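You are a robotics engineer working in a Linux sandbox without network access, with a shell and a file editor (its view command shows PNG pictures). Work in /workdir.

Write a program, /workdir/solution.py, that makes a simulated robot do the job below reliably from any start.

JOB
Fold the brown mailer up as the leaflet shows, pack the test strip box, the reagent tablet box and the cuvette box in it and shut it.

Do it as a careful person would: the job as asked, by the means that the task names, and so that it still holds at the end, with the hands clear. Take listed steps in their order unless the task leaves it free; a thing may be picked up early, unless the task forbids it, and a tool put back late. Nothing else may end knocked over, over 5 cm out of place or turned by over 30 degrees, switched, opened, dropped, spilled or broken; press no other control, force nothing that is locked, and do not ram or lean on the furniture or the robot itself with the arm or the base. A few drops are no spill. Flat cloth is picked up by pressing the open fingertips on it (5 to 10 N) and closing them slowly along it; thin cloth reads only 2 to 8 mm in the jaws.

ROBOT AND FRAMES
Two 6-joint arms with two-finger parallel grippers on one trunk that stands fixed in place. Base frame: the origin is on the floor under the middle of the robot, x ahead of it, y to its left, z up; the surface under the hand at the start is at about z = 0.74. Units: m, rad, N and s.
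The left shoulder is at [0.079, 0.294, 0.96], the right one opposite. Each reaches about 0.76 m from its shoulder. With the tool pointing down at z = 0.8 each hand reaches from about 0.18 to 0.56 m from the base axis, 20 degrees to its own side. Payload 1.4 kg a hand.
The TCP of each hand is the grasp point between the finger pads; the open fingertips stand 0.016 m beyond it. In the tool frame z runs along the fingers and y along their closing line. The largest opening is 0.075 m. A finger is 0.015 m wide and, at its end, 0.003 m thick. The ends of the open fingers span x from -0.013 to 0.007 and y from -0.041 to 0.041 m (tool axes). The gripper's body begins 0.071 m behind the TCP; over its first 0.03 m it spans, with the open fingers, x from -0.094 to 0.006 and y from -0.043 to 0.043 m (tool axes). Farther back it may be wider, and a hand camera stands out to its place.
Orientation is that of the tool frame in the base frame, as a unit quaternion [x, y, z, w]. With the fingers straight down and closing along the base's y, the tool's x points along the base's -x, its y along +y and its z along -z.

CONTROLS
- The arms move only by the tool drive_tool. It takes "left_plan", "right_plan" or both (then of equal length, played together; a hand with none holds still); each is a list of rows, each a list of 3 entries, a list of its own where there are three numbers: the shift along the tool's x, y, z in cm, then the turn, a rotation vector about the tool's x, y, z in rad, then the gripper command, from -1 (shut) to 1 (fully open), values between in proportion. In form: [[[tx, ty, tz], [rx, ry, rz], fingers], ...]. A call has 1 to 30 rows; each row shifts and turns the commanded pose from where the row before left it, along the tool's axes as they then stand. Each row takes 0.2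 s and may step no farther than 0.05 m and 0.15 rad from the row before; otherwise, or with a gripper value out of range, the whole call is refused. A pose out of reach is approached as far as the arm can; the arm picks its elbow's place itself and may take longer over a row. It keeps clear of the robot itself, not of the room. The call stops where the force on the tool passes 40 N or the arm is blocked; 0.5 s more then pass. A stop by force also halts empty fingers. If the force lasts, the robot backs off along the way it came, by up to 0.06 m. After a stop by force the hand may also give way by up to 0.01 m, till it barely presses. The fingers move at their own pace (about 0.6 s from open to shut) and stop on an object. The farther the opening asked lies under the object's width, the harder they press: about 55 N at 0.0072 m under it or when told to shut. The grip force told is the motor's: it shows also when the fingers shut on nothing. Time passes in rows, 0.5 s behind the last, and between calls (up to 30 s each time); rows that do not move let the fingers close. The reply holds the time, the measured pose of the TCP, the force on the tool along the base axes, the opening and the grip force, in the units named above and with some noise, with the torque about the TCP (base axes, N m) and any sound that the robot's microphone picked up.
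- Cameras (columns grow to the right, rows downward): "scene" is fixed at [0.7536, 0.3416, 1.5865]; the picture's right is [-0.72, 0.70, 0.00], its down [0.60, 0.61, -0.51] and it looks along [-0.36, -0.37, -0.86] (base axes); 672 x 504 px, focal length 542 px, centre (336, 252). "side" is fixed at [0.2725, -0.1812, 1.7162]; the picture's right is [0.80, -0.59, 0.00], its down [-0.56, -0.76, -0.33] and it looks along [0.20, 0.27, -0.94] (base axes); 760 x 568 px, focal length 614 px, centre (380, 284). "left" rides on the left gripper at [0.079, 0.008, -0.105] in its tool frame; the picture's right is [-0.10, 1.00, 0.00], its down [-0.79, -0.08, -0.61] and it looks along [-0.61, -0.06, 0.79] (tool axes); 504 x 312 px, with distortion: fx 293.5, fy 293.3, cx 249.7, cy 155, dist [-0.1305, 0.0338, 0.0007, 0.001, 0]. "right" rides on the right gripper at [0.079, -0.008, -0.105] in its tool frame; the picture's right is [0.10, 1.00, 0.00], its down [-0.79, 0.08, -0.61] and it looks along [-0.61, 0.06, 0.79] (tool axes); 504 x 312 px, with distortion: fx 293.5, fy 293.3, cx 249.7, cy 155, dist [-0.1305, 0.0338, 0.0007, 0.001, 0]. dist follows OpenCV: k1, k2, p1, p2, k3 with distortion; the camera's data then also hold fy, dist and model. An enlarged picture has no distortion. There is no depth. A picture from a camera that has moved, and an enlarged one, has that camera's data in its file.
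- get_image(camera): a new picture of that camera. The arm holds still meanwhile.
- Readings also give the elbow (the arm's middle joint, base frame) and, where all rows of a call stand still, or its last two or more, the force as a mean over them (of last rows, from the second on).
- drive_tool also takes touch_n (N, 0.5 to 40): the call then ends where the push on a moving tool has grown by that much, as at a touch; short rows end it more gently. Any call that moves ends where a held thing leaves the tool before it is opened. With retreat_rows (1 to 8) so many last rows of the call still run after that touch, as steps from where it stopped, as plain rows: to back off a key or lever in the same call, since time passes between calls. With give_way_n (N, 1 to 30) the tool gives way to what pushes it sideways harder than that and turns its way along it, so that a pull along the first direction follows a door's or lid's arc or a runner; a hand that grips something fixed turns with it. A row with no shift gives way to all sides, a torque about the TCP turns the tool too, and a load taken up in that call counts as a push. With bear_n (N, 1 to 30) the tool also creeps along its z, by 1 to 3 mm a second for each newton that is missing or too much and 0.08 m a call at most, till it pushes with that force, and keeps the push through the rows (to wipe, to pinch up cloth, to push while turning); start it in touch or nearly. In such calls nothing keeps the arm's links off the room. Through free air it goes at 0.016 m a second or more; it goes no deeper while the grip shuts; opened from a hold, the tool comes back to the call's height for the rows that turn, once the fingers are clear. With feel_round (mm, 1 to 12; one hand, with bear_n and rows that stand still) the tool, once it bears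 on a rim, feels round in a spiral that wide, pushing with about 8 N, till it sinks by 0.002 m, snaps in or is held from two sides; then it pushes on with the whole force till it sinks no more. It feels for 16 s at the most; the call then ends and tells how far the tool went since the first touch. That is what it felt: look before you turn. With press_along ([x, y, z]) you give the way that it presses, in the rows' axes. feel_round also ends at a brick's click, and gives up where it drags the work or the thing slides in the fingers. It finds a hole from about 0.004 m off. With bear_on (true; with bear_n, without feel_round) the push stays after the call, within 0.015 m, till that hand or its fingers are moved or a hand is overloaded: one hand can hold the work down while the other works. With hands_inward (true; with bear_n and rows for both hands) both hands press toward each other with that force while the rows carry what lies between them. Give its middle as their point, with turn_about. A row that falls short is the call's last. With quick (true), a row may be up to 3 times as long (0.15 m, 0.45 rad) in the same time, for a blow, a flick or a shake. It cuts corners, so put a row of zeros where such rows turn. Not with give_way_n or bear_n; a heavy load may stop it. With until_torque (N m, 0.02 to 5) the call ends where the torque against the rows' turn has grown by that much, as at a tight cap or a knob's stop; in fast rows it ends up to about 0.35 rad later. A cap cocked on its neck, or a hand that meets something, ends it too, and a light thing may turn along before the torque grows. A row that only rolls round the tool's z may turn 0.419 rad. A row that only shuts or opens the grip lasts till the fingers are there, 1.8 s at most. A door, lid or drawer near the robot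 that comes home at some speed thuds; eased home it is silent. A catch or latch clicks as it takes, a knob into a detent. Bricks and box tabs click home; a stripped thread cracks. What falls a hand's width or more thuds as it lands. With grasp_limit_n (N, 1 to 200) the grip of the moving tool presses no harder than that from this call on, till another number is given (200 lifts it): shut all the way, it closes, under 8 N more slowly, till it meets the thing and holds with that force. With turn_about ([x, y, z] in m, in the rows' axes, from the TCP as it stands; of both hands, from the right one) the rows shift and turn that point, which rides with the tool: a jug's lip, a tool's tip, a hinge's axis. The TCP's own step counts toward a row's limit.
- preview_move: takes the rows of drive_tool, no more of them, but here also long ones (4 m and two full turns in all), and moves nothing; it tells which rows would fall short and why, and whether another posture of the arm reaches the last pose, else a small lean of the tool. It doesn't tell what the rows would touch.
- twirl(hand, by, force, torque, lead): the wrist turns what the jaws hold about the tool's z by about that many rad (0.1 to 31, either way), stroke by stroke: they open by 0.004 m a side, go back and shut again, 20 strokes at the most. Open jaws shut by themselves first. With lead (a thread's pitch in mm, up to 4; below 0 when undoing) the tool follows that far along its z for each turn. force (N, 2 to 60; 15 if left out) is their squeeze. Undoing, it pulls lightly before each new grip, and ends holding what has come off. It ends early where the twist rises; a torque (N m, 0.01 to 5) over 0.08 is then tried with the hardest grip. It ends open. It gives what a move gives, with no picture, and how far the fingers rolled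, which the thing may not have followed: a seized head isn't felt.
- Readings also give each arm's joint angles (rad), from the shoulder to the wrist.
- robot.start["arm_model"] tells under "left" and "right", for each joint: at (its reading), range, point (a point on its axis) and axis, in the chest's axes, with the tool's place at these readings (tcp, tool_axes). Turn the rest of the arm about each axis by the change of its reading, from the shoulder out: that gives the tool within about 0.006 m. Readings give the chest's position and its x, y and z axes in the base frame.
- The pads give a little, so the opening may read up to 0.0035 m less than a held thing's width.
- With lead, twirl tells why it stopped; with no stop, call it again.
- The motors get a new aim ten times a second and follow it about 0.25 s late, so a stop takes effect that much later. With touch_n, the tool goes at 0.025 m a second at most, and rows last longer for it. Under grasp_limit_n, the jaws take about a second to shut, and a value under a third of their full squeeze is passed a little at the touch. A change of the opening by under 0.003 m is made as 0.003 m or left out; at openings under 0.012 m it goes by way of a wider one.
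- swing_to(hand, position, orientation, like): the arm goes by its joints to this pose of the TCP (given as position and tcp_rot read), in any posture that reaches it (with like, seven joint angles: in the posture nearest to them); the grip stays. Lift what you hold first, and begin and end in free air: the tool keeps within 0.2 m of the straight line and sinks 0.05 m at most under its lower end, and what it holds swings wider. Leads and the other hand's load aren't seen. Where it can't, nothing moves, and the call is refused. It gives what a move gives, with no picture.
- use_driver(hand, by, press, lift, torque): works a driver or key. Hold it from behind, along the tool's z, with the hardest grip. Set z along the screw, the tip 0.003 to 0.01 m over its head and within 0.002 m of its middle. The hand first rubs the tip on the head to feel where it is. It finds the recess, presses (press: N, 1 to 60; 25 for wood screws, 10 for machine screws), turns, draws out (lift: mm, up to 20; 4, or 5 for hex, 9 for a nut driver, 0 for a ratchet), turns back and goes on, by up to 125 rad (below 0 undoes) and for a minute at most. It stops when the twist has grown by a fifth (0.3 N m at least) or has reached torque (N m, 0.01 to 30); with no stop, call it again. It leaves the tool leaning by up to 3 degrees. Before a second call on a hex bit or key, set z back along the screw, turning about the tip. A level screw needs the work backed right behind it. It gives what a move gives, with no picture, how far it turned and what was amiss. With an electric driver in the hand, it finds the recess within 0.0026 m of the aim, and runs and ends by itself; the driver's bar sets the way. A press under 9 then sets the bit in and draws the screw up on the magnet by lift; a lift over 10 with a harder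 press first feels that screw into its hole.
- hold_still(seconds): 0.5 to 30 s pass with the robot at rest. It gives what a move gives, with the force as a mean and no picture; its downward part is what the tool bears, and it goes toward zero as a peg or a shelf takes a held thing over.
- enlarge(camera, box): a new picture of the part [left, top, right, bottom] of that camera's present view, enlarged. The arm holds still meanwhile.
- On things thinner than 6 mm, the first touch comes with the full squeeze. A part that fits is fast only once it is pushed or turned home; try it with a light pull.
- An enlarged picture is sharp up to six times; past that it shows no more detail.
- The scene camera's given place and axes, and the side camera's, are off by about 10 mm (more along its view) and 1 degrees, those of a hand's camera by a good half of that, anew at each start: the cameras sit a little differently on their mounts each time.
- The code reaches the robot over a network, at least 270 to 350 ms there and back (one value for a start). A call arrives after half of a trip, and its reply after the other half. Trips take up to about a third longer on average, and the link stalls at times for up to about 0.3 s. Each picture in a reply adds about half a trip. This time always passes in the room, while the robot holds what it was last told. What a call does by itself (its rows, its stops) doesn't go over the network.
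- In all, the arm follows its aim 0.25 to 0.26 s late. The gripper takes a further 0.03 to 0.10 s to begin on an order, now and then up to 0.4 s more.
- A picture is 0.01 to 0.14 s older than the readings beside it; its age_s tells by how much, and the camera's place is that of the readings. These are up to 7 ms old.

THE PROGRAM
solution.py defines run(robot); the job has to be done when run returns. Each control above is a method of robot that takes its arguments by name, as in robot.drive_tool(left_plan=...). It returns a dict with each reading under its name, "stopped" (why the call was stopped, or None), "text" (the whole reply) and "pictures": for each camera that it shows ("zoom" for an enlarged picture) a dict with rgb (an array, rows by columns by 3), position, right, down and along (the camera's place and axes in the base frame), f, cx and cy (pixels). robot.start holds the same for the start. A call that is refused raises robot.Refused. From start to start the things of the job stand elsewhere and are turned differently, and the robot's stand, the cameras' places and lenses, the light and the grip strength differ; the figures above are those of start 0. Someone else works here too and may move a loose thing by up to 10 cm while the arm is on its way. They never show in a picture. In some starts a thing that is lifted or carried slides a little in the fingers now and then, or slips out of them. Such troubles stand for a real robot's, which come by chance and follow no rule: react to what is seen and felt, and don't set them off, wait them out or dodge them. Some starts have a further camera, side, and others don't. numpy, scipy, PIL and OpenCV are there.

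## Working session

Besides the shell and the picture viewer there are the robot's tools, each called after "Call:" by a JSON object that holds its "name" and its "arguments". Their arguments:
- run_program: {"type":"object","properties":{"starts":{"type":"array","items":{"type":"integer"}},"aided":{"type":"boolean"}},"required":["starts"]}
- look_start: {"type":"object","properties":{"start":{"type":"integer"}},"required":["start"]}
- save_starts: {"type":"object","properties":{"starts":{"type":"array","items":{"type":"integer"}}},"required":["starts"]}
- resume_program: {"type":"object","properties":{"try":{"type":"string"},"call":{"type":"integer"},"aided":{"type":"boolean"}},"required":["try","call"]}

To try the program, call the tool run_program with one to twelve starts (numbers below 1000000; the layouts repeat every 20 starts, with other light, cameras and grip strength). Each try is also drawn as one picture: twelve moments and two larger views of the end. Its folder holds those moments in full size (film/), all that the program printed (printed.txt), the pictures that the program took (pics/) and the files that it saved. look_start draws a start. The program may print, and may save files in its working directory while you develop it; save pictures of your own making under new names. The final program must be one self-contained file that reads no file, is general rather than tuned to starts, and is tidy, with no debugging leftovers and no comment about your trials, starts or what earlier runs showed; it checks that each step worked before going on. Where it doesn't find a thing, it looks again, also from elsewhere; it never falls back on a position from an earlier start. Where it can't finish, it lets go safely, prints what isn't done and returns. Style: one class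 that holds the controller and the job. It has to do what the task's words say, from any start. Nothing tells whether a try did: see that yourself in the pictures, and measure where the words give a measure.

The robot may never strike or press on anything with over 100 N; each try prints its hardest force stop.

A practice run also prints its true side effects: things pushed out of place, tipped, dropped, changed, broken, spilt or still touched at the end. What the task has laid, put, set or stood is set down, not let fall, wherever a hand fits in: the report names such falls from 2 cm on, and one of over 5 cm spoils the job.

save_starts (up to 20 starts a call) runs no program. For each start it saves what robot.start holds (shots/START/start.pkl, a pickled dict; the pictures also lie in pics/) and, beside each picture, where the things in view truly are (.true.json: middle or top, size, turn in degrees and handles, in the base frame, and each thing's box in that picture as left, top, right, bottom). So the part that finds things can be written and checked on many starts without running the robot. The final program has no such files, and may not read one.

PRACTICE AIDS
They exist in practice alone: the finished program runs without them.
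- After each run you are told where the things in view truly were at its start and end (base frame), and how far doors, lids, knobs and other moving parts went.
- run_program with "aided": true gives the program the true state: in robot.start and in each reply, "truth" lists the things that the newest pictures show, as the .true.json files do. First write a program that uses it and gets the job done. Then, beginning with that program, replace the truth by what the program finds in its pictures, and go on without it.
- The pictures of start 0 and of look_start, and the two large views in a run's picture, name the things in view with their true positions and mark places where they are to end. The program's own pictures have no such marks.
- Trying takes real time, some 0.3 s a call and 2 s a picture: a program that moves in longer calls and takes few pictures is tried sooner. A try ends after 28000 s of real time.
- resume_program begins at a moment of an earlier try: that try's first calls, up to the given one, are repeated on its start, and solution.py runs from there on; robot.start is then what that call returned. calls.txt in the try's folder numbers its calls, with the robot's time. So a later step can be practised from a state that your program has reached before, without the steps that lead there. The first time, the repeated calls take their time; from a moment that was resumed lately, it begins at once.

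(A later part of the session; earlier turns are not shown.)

```bash
cd /workdir; ls; cat build.sh log.sh show.sh; cat p1_geom.py
```

```text
__pycache__
build.sh
cal1.py
cal2.py
cal3.py
cal4.py
cal5.py
cal6.py
dev.py
exp.py
geo.py
k.py
lib0.py
log.sh
montage.py
mos.py
mos2.py
p1_geom.py
p2_vision.py
p3_ctrl.py
p4_job.py
pics
rect.py
rect2.py
runs
shots
show.sh
solution.py
start0
t.py
top.py
v
vis.py
#!/bin/bash
cd /workdir; cat p1_geom.py p2_vision.py p3_ctrl.py p4_job.py dev.py ${1:-exp.py} > solution.py; python3 -m py_compile solution.py
#!/bin/bash
d=${1:-$(ls -d runs/* | sort -V | tail -1)}; echo $d; cat $d/log.txt; cat $d/printed.txt
#!/bin/bash
# show.sh [cols] [width] [run]: montage of the pictures the last run took
d=${3:-$(ls -d runs/* | sort -V | tail -1)}
python3 montage.py v/s.png ${1:-3} ${2:-560} $(ls $d/pics/*.png | grep -v '/000_')
echo $d
"""Folds a roll-end mailer from its flat blank, packs three small boxes in it and shuts it.

Lengths are in mm and angles in degrees. The mailer's own frame has its origin on the table under
the middle of the floor panel, u toward the lid, v to the left and z up.
"""
import cv2
import numpy as np
from scipy.optimize import least_squares
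from scipy.spatial.transform import Rotation

HANDS = ('left', 'right')
SIDE = {'left': 1, 'right': -1}
TABLE = 740.0
CARD = 3.0
TIP = 16.0
OPEN = 75.0
JOINTS = [0, 1, 3, 4, 5, 6]
U, V, Z = np.eye(3)

# An arm's errors: joint offsets, turn and shift of its mount, turn and shift of its camera (rad, mm).
USUAL_ERRORS = np.r_[0, 0.018, 0, 0, 0, 0, 0, -0.0165, 0, 0, 0, -2.5, np.zeros(6)]
ERROR_SPREAD = np.r_[0.015, 0.008, 0.006, 0.06, 0.06, 0.05, 0.006, 0.006, 0.004, 18, 12, 3, [0.008] * 3, [4] * 3]
WRIST_SAG = (7e-5, 6e-5)  # rad per mm that the hand's weight hangs off the two wrist joints
JOINT_STIFFNESS = np.array([300, 400, 250, 17, 15, 11]) * 1000.0  # N mm per rad
FINGER_ENDS = np.array([[5.1, 39.8, 15.5], [5.1, -39.8, 15.5]])  # as the hand's camera sees them


def blank_panels():
    """Name -> (parent, point on the crease, crease axis, outline) for every panel of the blank."""
    def both(half):
        return half + [(u, -v) for u, v in half[::-1]]

    panels = {
        'floor': (None, None, None, both([(-54, 98), (54, 98)])),
        'front': ('floor', (-54, 0), V, both([(-54, 95), (-114.5, 95)])),
        'back': ('floor', (54, 0), -V, both([(54, 95), (115, 95)])),
        'lid': ('back', (115, 0), -V, both([(115, 87), (220, 87)])),
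        'flap': ('lid', (220, 0), -V, both([(220, 82), (253, 82), (263, 79), (271, 71), (273.7, 61)]))}
    ear = [(57, 95), (57.3, 140.5), (61, 144), (97.5, 144), (112.5, 120), (112.5, 95)]
    for hand, k in SIDE.items():
        for name, parent, crease, outline in (
                ('front ear', 'front', 95, [(-u, v) for u, v in ear]),
                ('back ear', 'back', 95, ear),
                ('outer', 'floor', 98.3, [(-55, 98.3), (-55, 159.4), (55, 159.4), (55, 98.3)]),
                ('top', hand + ' outer', 159.4, [(-51.5, 159.4), (-51.5, 166), (51.5, 166), (51.5, 159.4)]),
                ('inner', hand + ' top', 166, [(-51.5, 166), (-47.7, 224.5), (47.7, 224.5), (51.5, 166)]),
                ('front tab', hand + ' inner', 224.5, [(-38.5, 224.5), (-36.5, 228), (-20.5, 228), (-18, 224.5)]),
                ('back tab', hand + ' inner', 224.5, [(38.5, 224.5), (36.5, 228), (20.5, 228), (18, 224.5)]),
                ('wing', 'lid', 87, [(117.5, 87), (121, 102), (129, 114), (143, 127), (162, 138.5),
                                     (195, 138.5), (212, 87)])):
            panels[f'{hand} {name}'] = (parent, (0, k * crease), k * U, [(u, k * v) for u, v in outline])
    return panels


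PANELS = blank_panels()


def turn(vector):
    """The rotation matrix of a rotation vector in rad."""
    return cv2.Rodrigues(np.asarray(vector, float))[0]


def turn_vector(matrix):
    return Rotation.from_matrix(matrix).as_rotvec()


def about(axis, degrees):
    return turn(np.asarray(axis, float) * np.radians(degrees))


def cos_sin(degrees):
    return np.cos(np.radians(degrees)), np.sin(np.radians(degrees))


def attitude(heading, lean_u=0, lean_v=0):
    """A tool orientation: the fingers flare toward heading, and the wrist leans toward u and v."""
    return about(V, lean_u) @ about(U, -lean_v) @ about(Z, heading) @ np.diag([-1.0, 1.0, -1.0])


def frame_of(place):
    """Rotation and origin of a thing that lies on the table at (x, y, yaw)."""
    return about(Z, place[2]), np.array([place[0], place[1], TABLE])


def panel_frames(folds):
    """Rotation and shift of each panel in the mailer's frame, given the angles of the creases."""
    frames = {}
    for name, (parent, point, axis, _) in PANELS.items():
        rot, shift = frames.get(parent, (np.eye(3), np.zeros(3)))
        if parent and folds.get(name):
            bend, pivot = about(axis, folds[name]), np.array([*point, CARD / 2])
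            rot, shift = rot @ bend, shift + rot @ (pivot - bend @ pivot)
        frames[name] = rot, shift
    return frames


def chain(arm, joints):
    """TCP, tool axes, joint points and joint axes of the nominal arm at these joint angles."""
    rot, shift, points, axes = np.eye(3), np.zeros(3), [], []
    for point, axis, angle in zip(arm['points'], arm['axes'], joints - arm['at']):
        points.append(rot @ point + shift)
        axes.append(rot @ axis)
        step = turn(axis * angle)
        rot, shift = rot @ step, shift + rot @ (point - step @ point)
    return rot @ arm['tcp'] + shift, rot @ arm['tool'], np.array(points), np.array(axes)


def true_chain(arm, joints, errors):
    """Like chain, with the arm's errors: six joint offsets, then the turn and shift of its mount."""
    tcp, tool, points, axes = chain(arm, joints)
    hand = tcp + tool @ [-35, 0, -85]
    sag = np.zeros(6)
    for j in (3, 4):
        sag[j] = WRIST_SAG[j - 3] * np.cross(hand - points[j], -Z) @ axes[j]
    tcp, tool, points, axes = chain(arm, joints + errors[:6] + sag)
    rot, foot = turn(errors[6:9]), arm['points'][0]
    shift = foot - rot @ foot + errors[9:12]
    return rot @ tcp + shift, rot @ tool, points @ rot.T + shift, axes @ rot.T


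def solve_joints(forward, tcp, tool, joints):
    """The joint angles near the given ones at which forward() gives this pose, and the miss in mm."""
    for _ in range(40):
        at, rot, points, axes = forward(joints)
        miss = np.r_[tcp - at, 200 * turn_vector(tool @ rot.T)]
        if np.linalg.norm(miss) < 0.02:
            break
        slope = np.r_[np.cross(axes, at - points).T, 200 * axes.T]
        step = np.linalg.solve(slope.T @ slope + 10 * np.eye(6), slope.T @ miss)
        joints = joints + step * min(1, 0.4 / np.abs(step).max())
    return joints, np.linalg.norm(miss)


def nominal_arm(model, chest):
    axes = np.array(model['axis'])[JOINTS]
    return {'at': np.array(model['at'])[JOINTS], 'range': np.array(model['range'])[JOINTS],
            'axes': axes / np.linalg.norm(axes, axis=1, keepdims=True),
            'points': (np.array(model['point'])[JOINTS] + chest) * 1000,
            'tcp': (np.array(model['tcp']) + chest) * 1000,
            'tool': Rotation.from_matrix(np.array(model['tool_axes']).T).as_matrix()}
```

```bash
cd /workdir; cat p2_vision.py p3_ctrl.py
```

```text
def rim_samples(spacing=4.0):
    """For each panel, points along the top and bottom of its outline and the outline's direction."""
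    samples = {}
    for name, panel in PANELS.items():
        corners = np.array(panel[3], float)
        points, ways = [], []
        for a, b in zip(corners, np.roll(corners, -1, 0)):
            length = np.linalg.norm(b - a)
            count = max(1, round(length / spacing))
            for k in range(count):
                for z in (0, CARD):
                    points.append([*(a + (b - a) * (k + 0.5) / count), z])
                    ways.append([*((b - a) / length), 0])
        solid = np.array([[*corner, z] for corner in corners for z in (0, CARD)])
        samples[name] = np.array(points), np.array(ways), solid
    return samples


RIMS = rim_samples()


def to_pixels(view, points):
    """Pixels of points that are given in the camera's own axes."""
    xy = points[:, :2] / np.maximum(points[:, 2:], 1e-3)
    if view.get('dist') is not None:
        k1, k2, p1, p2 = view['dist'][:4]
        r2 = np.minimum((xy ** 2).sum(1, keepdims=True), 1.6)
        x, y = xy[:, :1], xy[:, 1:]
        xy = xy * (1 + k1 * r2 + k2 * r2 * r2) + np.c_[2 * p1 * x * y + p2 * (r2 + 2 * x * x),
                                                       p1 * (r2 + 2 * y * y) + 2 * p2 * x * y]
    return xy * [view['f'], view.get('fy', view['f'])] + [view['cx'], view['cy']]


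def project(view, points):
    return to_pixels(view, (np.atleast_2d(points) - view['eye']) @ view['rot'].T)


def nudged(view, change):
    """The view with its camera turned about a point in front of it, and shifted."""
    rot = turn(change[:3]) @ view['rot']
    pivot = view['eye'] + view['depth'] * view['rot'][2]
    return {**view, 'rot': rot, 'eye': pivot - rot.T @ (view['depth'] * Z + change[3:])}


def sample(image, pixels):
    pixels = pixels.astype(np.float32)
    return cv2.remap(image, pixels[..., 0], pixels[..., 1], cv2.INTER_LINEAR, borderMode=cv2.BORDER_CONSTANT)


def own_fingers(rgb):
    """Where a hand camera's picture shows the dark gripper it rides on."""
    light = cv2.GaussianBlur(rgb.max(2).astype(np.float32), (0, 0), 1)
    dark = (light < 0.22 * np.percentile(light, 85)).astype(np.uint8)
    dark[:100] = 0
    dark[-3:] = 1
    labels = cv2.connectedComponents(dark)[1]
    return cv2.dilate((labels == labels[-1, 0]).astype(np.uint8), np.ones((7, 7))) > 0


def brownness(rgb):
    """1 on brown card, -1 on the blue table and about 0 on grey things, in light and in shadow."""
    smooth = cv2.GaussianBlur(rgb.astype(np.float32), (0, 0), 0.7)
    red, blue, light = smooth[..., 0], smooth[..., 2], smooth.mean(2)
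    hue = (red - blue) / (red + blue + 12)
    lit = light > 0.8 * np.percentile(light, 60)
    card, table = hue[lit & (hue > 0.08)], hue[lit & (hue < -0.08)]
    high = np.median(card) if len(card) > 200 else 0.22
    low = np.median(table) if len(table) > 200 else -0.22
    return np.clip((hue - (high + low) / 2) / (0.3 * (high - low)), -1, 1).astype(np.float32)


def placed_frames(place, folds):
    rot, origin = frame_of(place)
    return {name: (rot @ r, rot @ t + origin) for name, (r, t) in panel_frames(folds).items()}


def silhouette(view, frames):
    """The mailer's outline in a view: panel numbers, points in their panels, pixels, outward normals."""
    height, width = view['rgb'].shape[:2]
    mask = np.zeros((height * 4, width * 4), np.uint8)
    parts = []
    for number, (name, (points, ways, solid)) in enumerate(RIMS.items()):
        rot = view['rot'] @ frames[name][0]
        shift = view['rot'] @ (frames[name][1] - view['eye'])
        seen = points @ rot.T + shift
        hull = np.r_[seen, solid @ rot.T + shift]
        hull = hull[hull[:, 2] > 15]
        if len(hull) > 2:
            corners = np.clip((to_pixels(view, hull) + 0.5) * 4, -2e4, 2e4).astype(np.int32)
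            cv2.fillConvexPoly(mask, cv2.convexHull(corners), 1)
        parts.append((np.full(len(points), number), points, seen, seen + 0.5 * ways @ rot.T))
    numbers, points, seen, ahead = map(np.concatenate, zip(*parts))
    pixels = to_pixels(view, seen)
    along = to_pixels(view, ahead) - pixels
    normals = along[:, ::-1] * [1, -1] / (np.linalg.norm(along, axis=1, keepdims=True) + 1e-9)

    def covered(distance):
        return sample(mask, ((pixels + normals * distance + 0.5) * 4 - 0.5)[None])[0] > 0

    normals[covered(2) & ~covered(-2)] *= -1
    keep = (seen[:, 2] > 20) & (pixels > 5).all(1) & (pixels < [width - 6, height - 6]).all(1)
    keep &= ~covered(0.7) & ~covered(3) & ~covered(5) & covered(-2) & covered(-5)
    return numbers[keep], points[keep], pixels[keep], normals[keep]


def card_edges(brown, pixels, normals, reach):
    """How far along each normal the card gives way to the table, and where it clearly does."""
    steps = np.arange(-reach - 4, reach + 4.1, 0.5)
    profile = sample(brown, pixels[:, None] + normals[:, None] * steps[None, :, None])
    sums = np.cumsum(np.pad(profile, ((0, 0), (1, 0))), 1)
    at, rows = np.arange(8, len(steps) - 8), np.arange(len(pixels))
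    inside, outside = (sums[:, at] - sums[:, at - 8]) / 8, (sums[:, at + 1] - sums[:, at + 9]) / 8
    score = np.where((inside > 0.35) & (outside > 0.35), inside + outside - 0.3 * (steps[at] / reach) ** 2, -9)
    best = score.argmax(1)
    near = profile[rows[:, None], at[best][:, None] + np.arange(-3, 4)]
    return steps[at[best]] + 0.25 * near.sum(1), score[rows, best] > 0.8


def fit_mailer(views, place, folds, place_doubt, fold_doubts=None, camera_doubt=(0.2, 0.7), reach=30):
    """Moves the mailer, its creases and the cameras, each within its doubt, till the outline fits."""
    names = list(fold_doubts or {})
    doubt = np.r_[place_doubt, [fold_doubts[name] for name in names],
                  np.tile(np.repeat([np.radians(camera_doubt[0]), camera_doubt[1]], 3), len(views))]
    first = 3 + len(names)

    def state(z):
        x = z * doubt
        bent = {**folds, **{name: folds.get(name, 0) + x[3 + k] for k, name in enumerate(names)}}
        return place + x[:3], bent, [nudged(view, x[first + 6 * k:][:6]) for k, view in enumerate(views)]

    def misses(z):
        where, bent, cameras = state(z)
        rots, shifts = map(np.array, zip(*placed_frames(where, bent).values()))
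        return np.concatenate([
            ((project(camera, np.einsum('nij,nj->ni', rots[numbers], points) + shifts[numbers]) - found)
             * normals).sum(1) for camera, (numbers, points, found, normals) in zip(cameras, matches)])

    z = np.zeros(len(doubt))
    for span in [s for s in (48, 36, 24, 16, 10, 6) if s <= reach * 1.2] + [4, 3, 3]:
        where, bent, cameras = state(z)
        frames, matches, expected = placed_frames(where, bent), [], []
        for camera in cameras:
            numbers, points, pixels, normals = silhouette(camera, frames)
            if len(pixels):
                offset, clear = card_edges(camera['brown'], pixels, normals, span)
                expected.append(numbers[~sample(camera['hidden'], pixels[None])[0].astype(bool)])
            else:
                offset, clear = np.zeros(0), np.zeros(0, bool)
            matches.append((numbers[clear], points[clear], (pixels + normals * offset[:, None])[clear],
                            normals[clear]))
        if sum(len(match[0]) for match in matches) < 12:
            return None
        miss = misses(z)
        slope = np.stack([(misses(z + 1e-3 * e) - miss) / 1e-3 for e in np.eye(len(z))], 1)
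        for k in range(5):
            scale = max(span / (3 + 1.5 * k), 0.7)
            weight = 0.25 / (scale ** 2 + miss ** 2)
            information = slope.T @ (slope * weight[:, None]) + np.eye(len(z))
            step = -np.linalg.solve(information, slope.T @ (weight * miss) + z)
            z, miss = z + step, miss + slope @ step
    where, bent, cameras = state(z)
    good = np.concatenate([match[0] for match in matches])[np.abs(miss) < 1.5]
    return {'place': where, 'folds': bent, 'views': cameras,
            'spread': np.linalg.inv(information) * np.outer(doubt, doubt),
            'found': dict(zip(PANELS, np.bincount(good, minlength=len(PANELS)))),
            'expected': dict(zip(PANELS, np.bincount(np.concatenate(expected), minlength=len(PANELS)))),
            'count': len(good)}


def fingertip_pixel(light, guess):
    """The end of the dark finger that points up near this pixel."""
    col, row = np.round(guess).astype(int)
    window = cv2.resize(light[row - 30:row + 30, col - 28:col + 28], None, fx=4, fy=4,
                        interpolation=cv2.INTER_CUBIC)
    dark = window < (np.percentile(window, 5) + np.median(window[:100])) / 2
    _, labels, stats, _ = cv2.connectedComponentsWithStats(dark.astype(np.uint8))
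    finger = labels == 1 + stats[1:, cv2.CC_STAT_AREA].argmax()
    top = min(np.argmax(finger.sum(1) >= 8), len(finger) - 13)
    return np.array([(np.flatnonzero(finger[top + 12]).mean() + 0.5) / 4 + col - 28.5, top / 4 + row - 30.5])


class Trouble(Exception):
    """A step of the job could not be done."""


class MailerPacker:
    """The controller of both arms, and the job."""

    def __init__(self, robot):
        self.robot = robot
        self.reading = robot.start
        chest = np.array(robot.start['chest position'])
        self.arms = {hand: nominal_arm(robot.start['arm_model'][hand], chest) for hand in HANDS}
        self.errors = {hand: USUAL_ERRORS.copy() for hand in HANDS}
        self.aim = {hand: self.read_pose(hand) for hand in HANDS}
        self.opening = {hand: self.gap(hand) for hand in HANDS}
        self.place = None
        self.folds = {}

    # ---- Where the hands are

    def read_pose(self, hand):
        return (np.array(self.reading[hand + '_position']) * 1000,
                Rotation.from_quat(self.reading[hand + '_tcp_rot']).as_matrix())

    def gap(self, hand):
        return self.reading[hand + '_finger_gap'] * 1000

    def joints(self, hand):
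        coarse = np.array(self.reading[hand + '_joint angles'])[JOINTS]
        return solve_joints(lambda q: chain(self.arms[hand], q), *self.read_pose(hand), coarse)[0]

    def pose(self, hand, place=None):
        """Where the middle between the fingertips truly is, and the attitude, in the mailer's frame."""
        tcp, tool = true_chain(self.arms[hand], self.joints(hand), self.errors[hand])[:2]
        rot, origin = frame_of(self.place if place is None else place)
        return rot.T @ (tcp + TIP * tool[:, 2] - origin), rot.T @ tool

    def force(self, hand):
        return frame_of(self.place)[0].T @ self.reading[hand + '_wrist_force']

    # ---- Moving

    def command_for(self, hand, tip, tool, push, joints, place):
        """The pose to command, and its joints, so that the fingertips stand at tip and exert push."""
        arm, errors = self.arms[hand], self.errors[hand]
        rot, origin = frame_of(place)
        tip, tool = rot @ tip + origin, rot @ tool
        joints = solve_joints(lambda q: true_chain(arm, q, errors), tip - TIP * tool[:, 2], tool, joints)[0]
        points, axes = true_chain(arm, joints, errors)[2:]
        give = np.cross(axes, tip - points) @ (rot @ push) / JOINT_STIFFNESS
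        return chain(arm, joints + give)[:2], joints

    def move(self, left=None, right=None, step=45, spin=8, place=None, **options):
        """Drives each hand through its stations, both in step with each other; tells if all went.

        A station is (tip, attitude[, opening[, push]]). step and spin limit a row, in mm and degrees.
        """
        place = self.place if place is None else place
        ways = {hand: [] if way is None else way if isinstance(way, list) else [way]
                for hand, way in zip(HANDS, (left, right))}
        joints = {hand: self.joints(hand) for hand in HANDS}
        rows, trail = {hand: [] for hand in HANDS}, {hand: [self.aim[hand]] for hand in HANDS}
        for k in range(max(map(len, ways.values()))):
            ends = dict(self.aim)
            for hand in HANDS:
                if k < len(ways[hand]):
                    tip, tool, opening, push = (*ways[hand][k], None, None)[:4]
                    push = np.zeros(3) if push is None else np.array(push, float)
                    ends[hand], joints[hand] = self.command_for(hand, np.array(tip, float), tool, push,
                                                                joints[hand], place)
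                    self.opening[hand] = self.opening[hand] if opening is None else opening
            shifts = {h: ends[h][0] + TIP * ends[h][1][:, 2] - self.aim[h][0] - TIP * self.aim[h][1][:, 2]
                      for h in HANDS}
            turns = {h: turn_vector(self.aim[h][1].T @ ends[h][1]) for h in HANDS}
            count = int(np.ceil(max(0.5, *(np.linalg.norm(shifts[h]) / step for h in HANDS),
                                    *(np.degrees(np.linalg.norm(turns[h])) / spin for h in HANDS))))
            for hand in HANDS:
                for _ in range(count):
                    tcp, tool = self.aim[hand]
                    turned = tool @ turn(turns[hand] / count)
                    shift = shifts[hand] / count + TIP * (tool[:, 2] - turned[:, 2])
                    rows[hand].append([(tool.T @ shift / 10).tolist(), (turns[hand] / count).tolist(),
                                       float(np.clip(2 * self.opening[hand] / OPEN - 1, -1, 1))])
                    self.aim[hand] = tcp + shift, turned
                    trail[hand].append(self.aim[hand])
        for k in range(0, len(rows['left']), 30):
            self.reading = self.robot.drive_tool(left_plan=rows['left'][k:k + 30],
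                                                 right_plan=rows['right'][k:k + 30], **options)
            if self.reading['stopped'] or 'out of reach' in self.reading['text']:
                for hand in HANDS:
                    if ways[hand] or 'touch_n' not in options:
                        self.aim[hand] = self.read_pose(hand)
                return False
        return True

    # ---- Seeing

    def view_of(self, name, picture):
        """A picture with its camera's true pose and the maps that the fits use."""
        view = {key: picture[key] for key in ('rgb', 'f', 'fy', 'cx', 'cy', 'dist') if key in picture}
        view['rot'] = Rotation.from_matrix([picture['right'], picture['down'], picture['along']]).as_matrix()
        view['eye'] = np.array(picture['position']) * 1000
        view['brown'] = brownness(view['rgb'])
        view['hidden'] = np.zeros(view['brown'].shape, np.uint8)
        view['depth'] = 900.0
        if name in HANDS:
            tcp, tool = self.read_pose(name)
            view.update(depth=145.0, joints=self.joints(name), gap=self.gap(name),
                        mount=(view['rot'] @ tool, tool.T @ (view['eye'] - tcp)))
            view['rot'], view['eye'] = self.hand_camera(name, view, self.errors[name])
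            view['hidden'] = own_fingers(view['rgb']).astype(np.uint8)
            view['brown'][view['hidden'] > 0] = 0
        return view

    def hand_camera(self, hand, view, errors):
        tcp, tool = true_chain(self.arms[hand], view['joints'], errors)[:2]
        return view['mount'][0] @ turn(-errors[12:15]) @ tool.T, tcp + tool @ (view['mount'][1] + errors[15:])

    def look(self, name):
        reply = self.robot.get_image(camera=name)
        self.reading = {**self.reading, **reply}
        return self.view_of(name, reply['pictures'][name])

    def solve_errors(self, shots):
        """Finds both arms' errors and the blank's place from hand pictures fitted to the flat blank."""
        start = self.place.copy()
        ends = {}
        for hand in HANDS:
            views = [view for name, view, _ in shots if name == hand]
            light = np.percentile([view['rgb'].max(2) for view in views], 70, axis=0).astype(np.float32)
            rot, eye = views[0]['mount']
            ends[hand] = views[0], [fingertip_pixel(light, guess)
                                    for guess in to_pixels(views[0], (FINGER_ENDS - eye) @ rot.T)]

        def state(z):
            return ({hand: USUAL_ERRORS + ERROR_SPREAD * z[18 * k:][:18] for k, hand in enumerate(HANDS)},
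                    start + z[36:] * [30, 30, 5])

        def misses(z):
            errors, place = state(z)
            (old_rot, old_origin), (new_rot, new_origin) = frame_of(start), frame_of(place)
            back = old_rot @ new_rot.T
            out = [z]
            for hand, view, weight in shots:
                rot, eye = self.hand_camera(hand, view, errors[hand])
                rot, eye = rot @ back.T, back @ (eye - new_origin) + old_origin
                out.append(weight @ np.r_[turn_vector(view['rot'] @ rot.T),
                                          view['rot'] @ (eye + view['depth'] * rot[2] - view['eye'])
                                          - view['depth'] * Z])
            for hand, (view, pixels) in ends.items():
                rot, eye = view['mount'][0] @ turn(-errors[hand][12:15]), view['mount'][1] + errors[hand][15:]
                out.append(2 * (to_pixels(view, (FINGER_ENDS - eye) @ rot.T) - pixels).ravel())
            return np.concatenate(out)

        result = least_squares(misses, np.zeros(39), loss='soft_l1', f_scale=2, max_nfev=15)
        self.errors, self.place = state(result.x)
        return result.cost / len(shots)

    def calibrate(self):
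        """Looks at the flat blank from several postures to learn where the hands truly are."""
        postures = [(-40, 130, 160, 0, 0, 0), (0, 170, 70, 0, 0, 25), (110, 130, 60, 0, -20, 15),
                    (30, 170, 80, -90, 0, 0), (0, 125, 100, 45, 0, 10), (-50, 125, 70, -20, -12, 0)]
        level = np.array([np.clip(self.place[0], 330, 380), self.place[1], 0])
        shots = []
        for u, v, z, heading, lean_u, lean_v in postures:
            self.move(**{hand: [([u, k * v, z], attitude(k * heading, lean_u, k * lean_v), OPEN)] * 2
                         for hand, k in SIDE.items()}, place=level)
            for hand in HANDS:
                fit = fit_mailer([self.look(hand)], self.place, {}, [1e-3] * 3, camera_doubt=(4.5, 15), reach=36)
                if fit and fit['count'] > 70:
                    spread = 2 * fit['spread'][3:, 3:] + np.diag([np.radians(0.1) ** 2] * 3 + [0.16] * 3)
                    shots.append((hand, fit['views'][0], np.linalg.cholesky(np.linalg.inv(spread)).T))
        return self.solve_errors(shots), len(shots)
```

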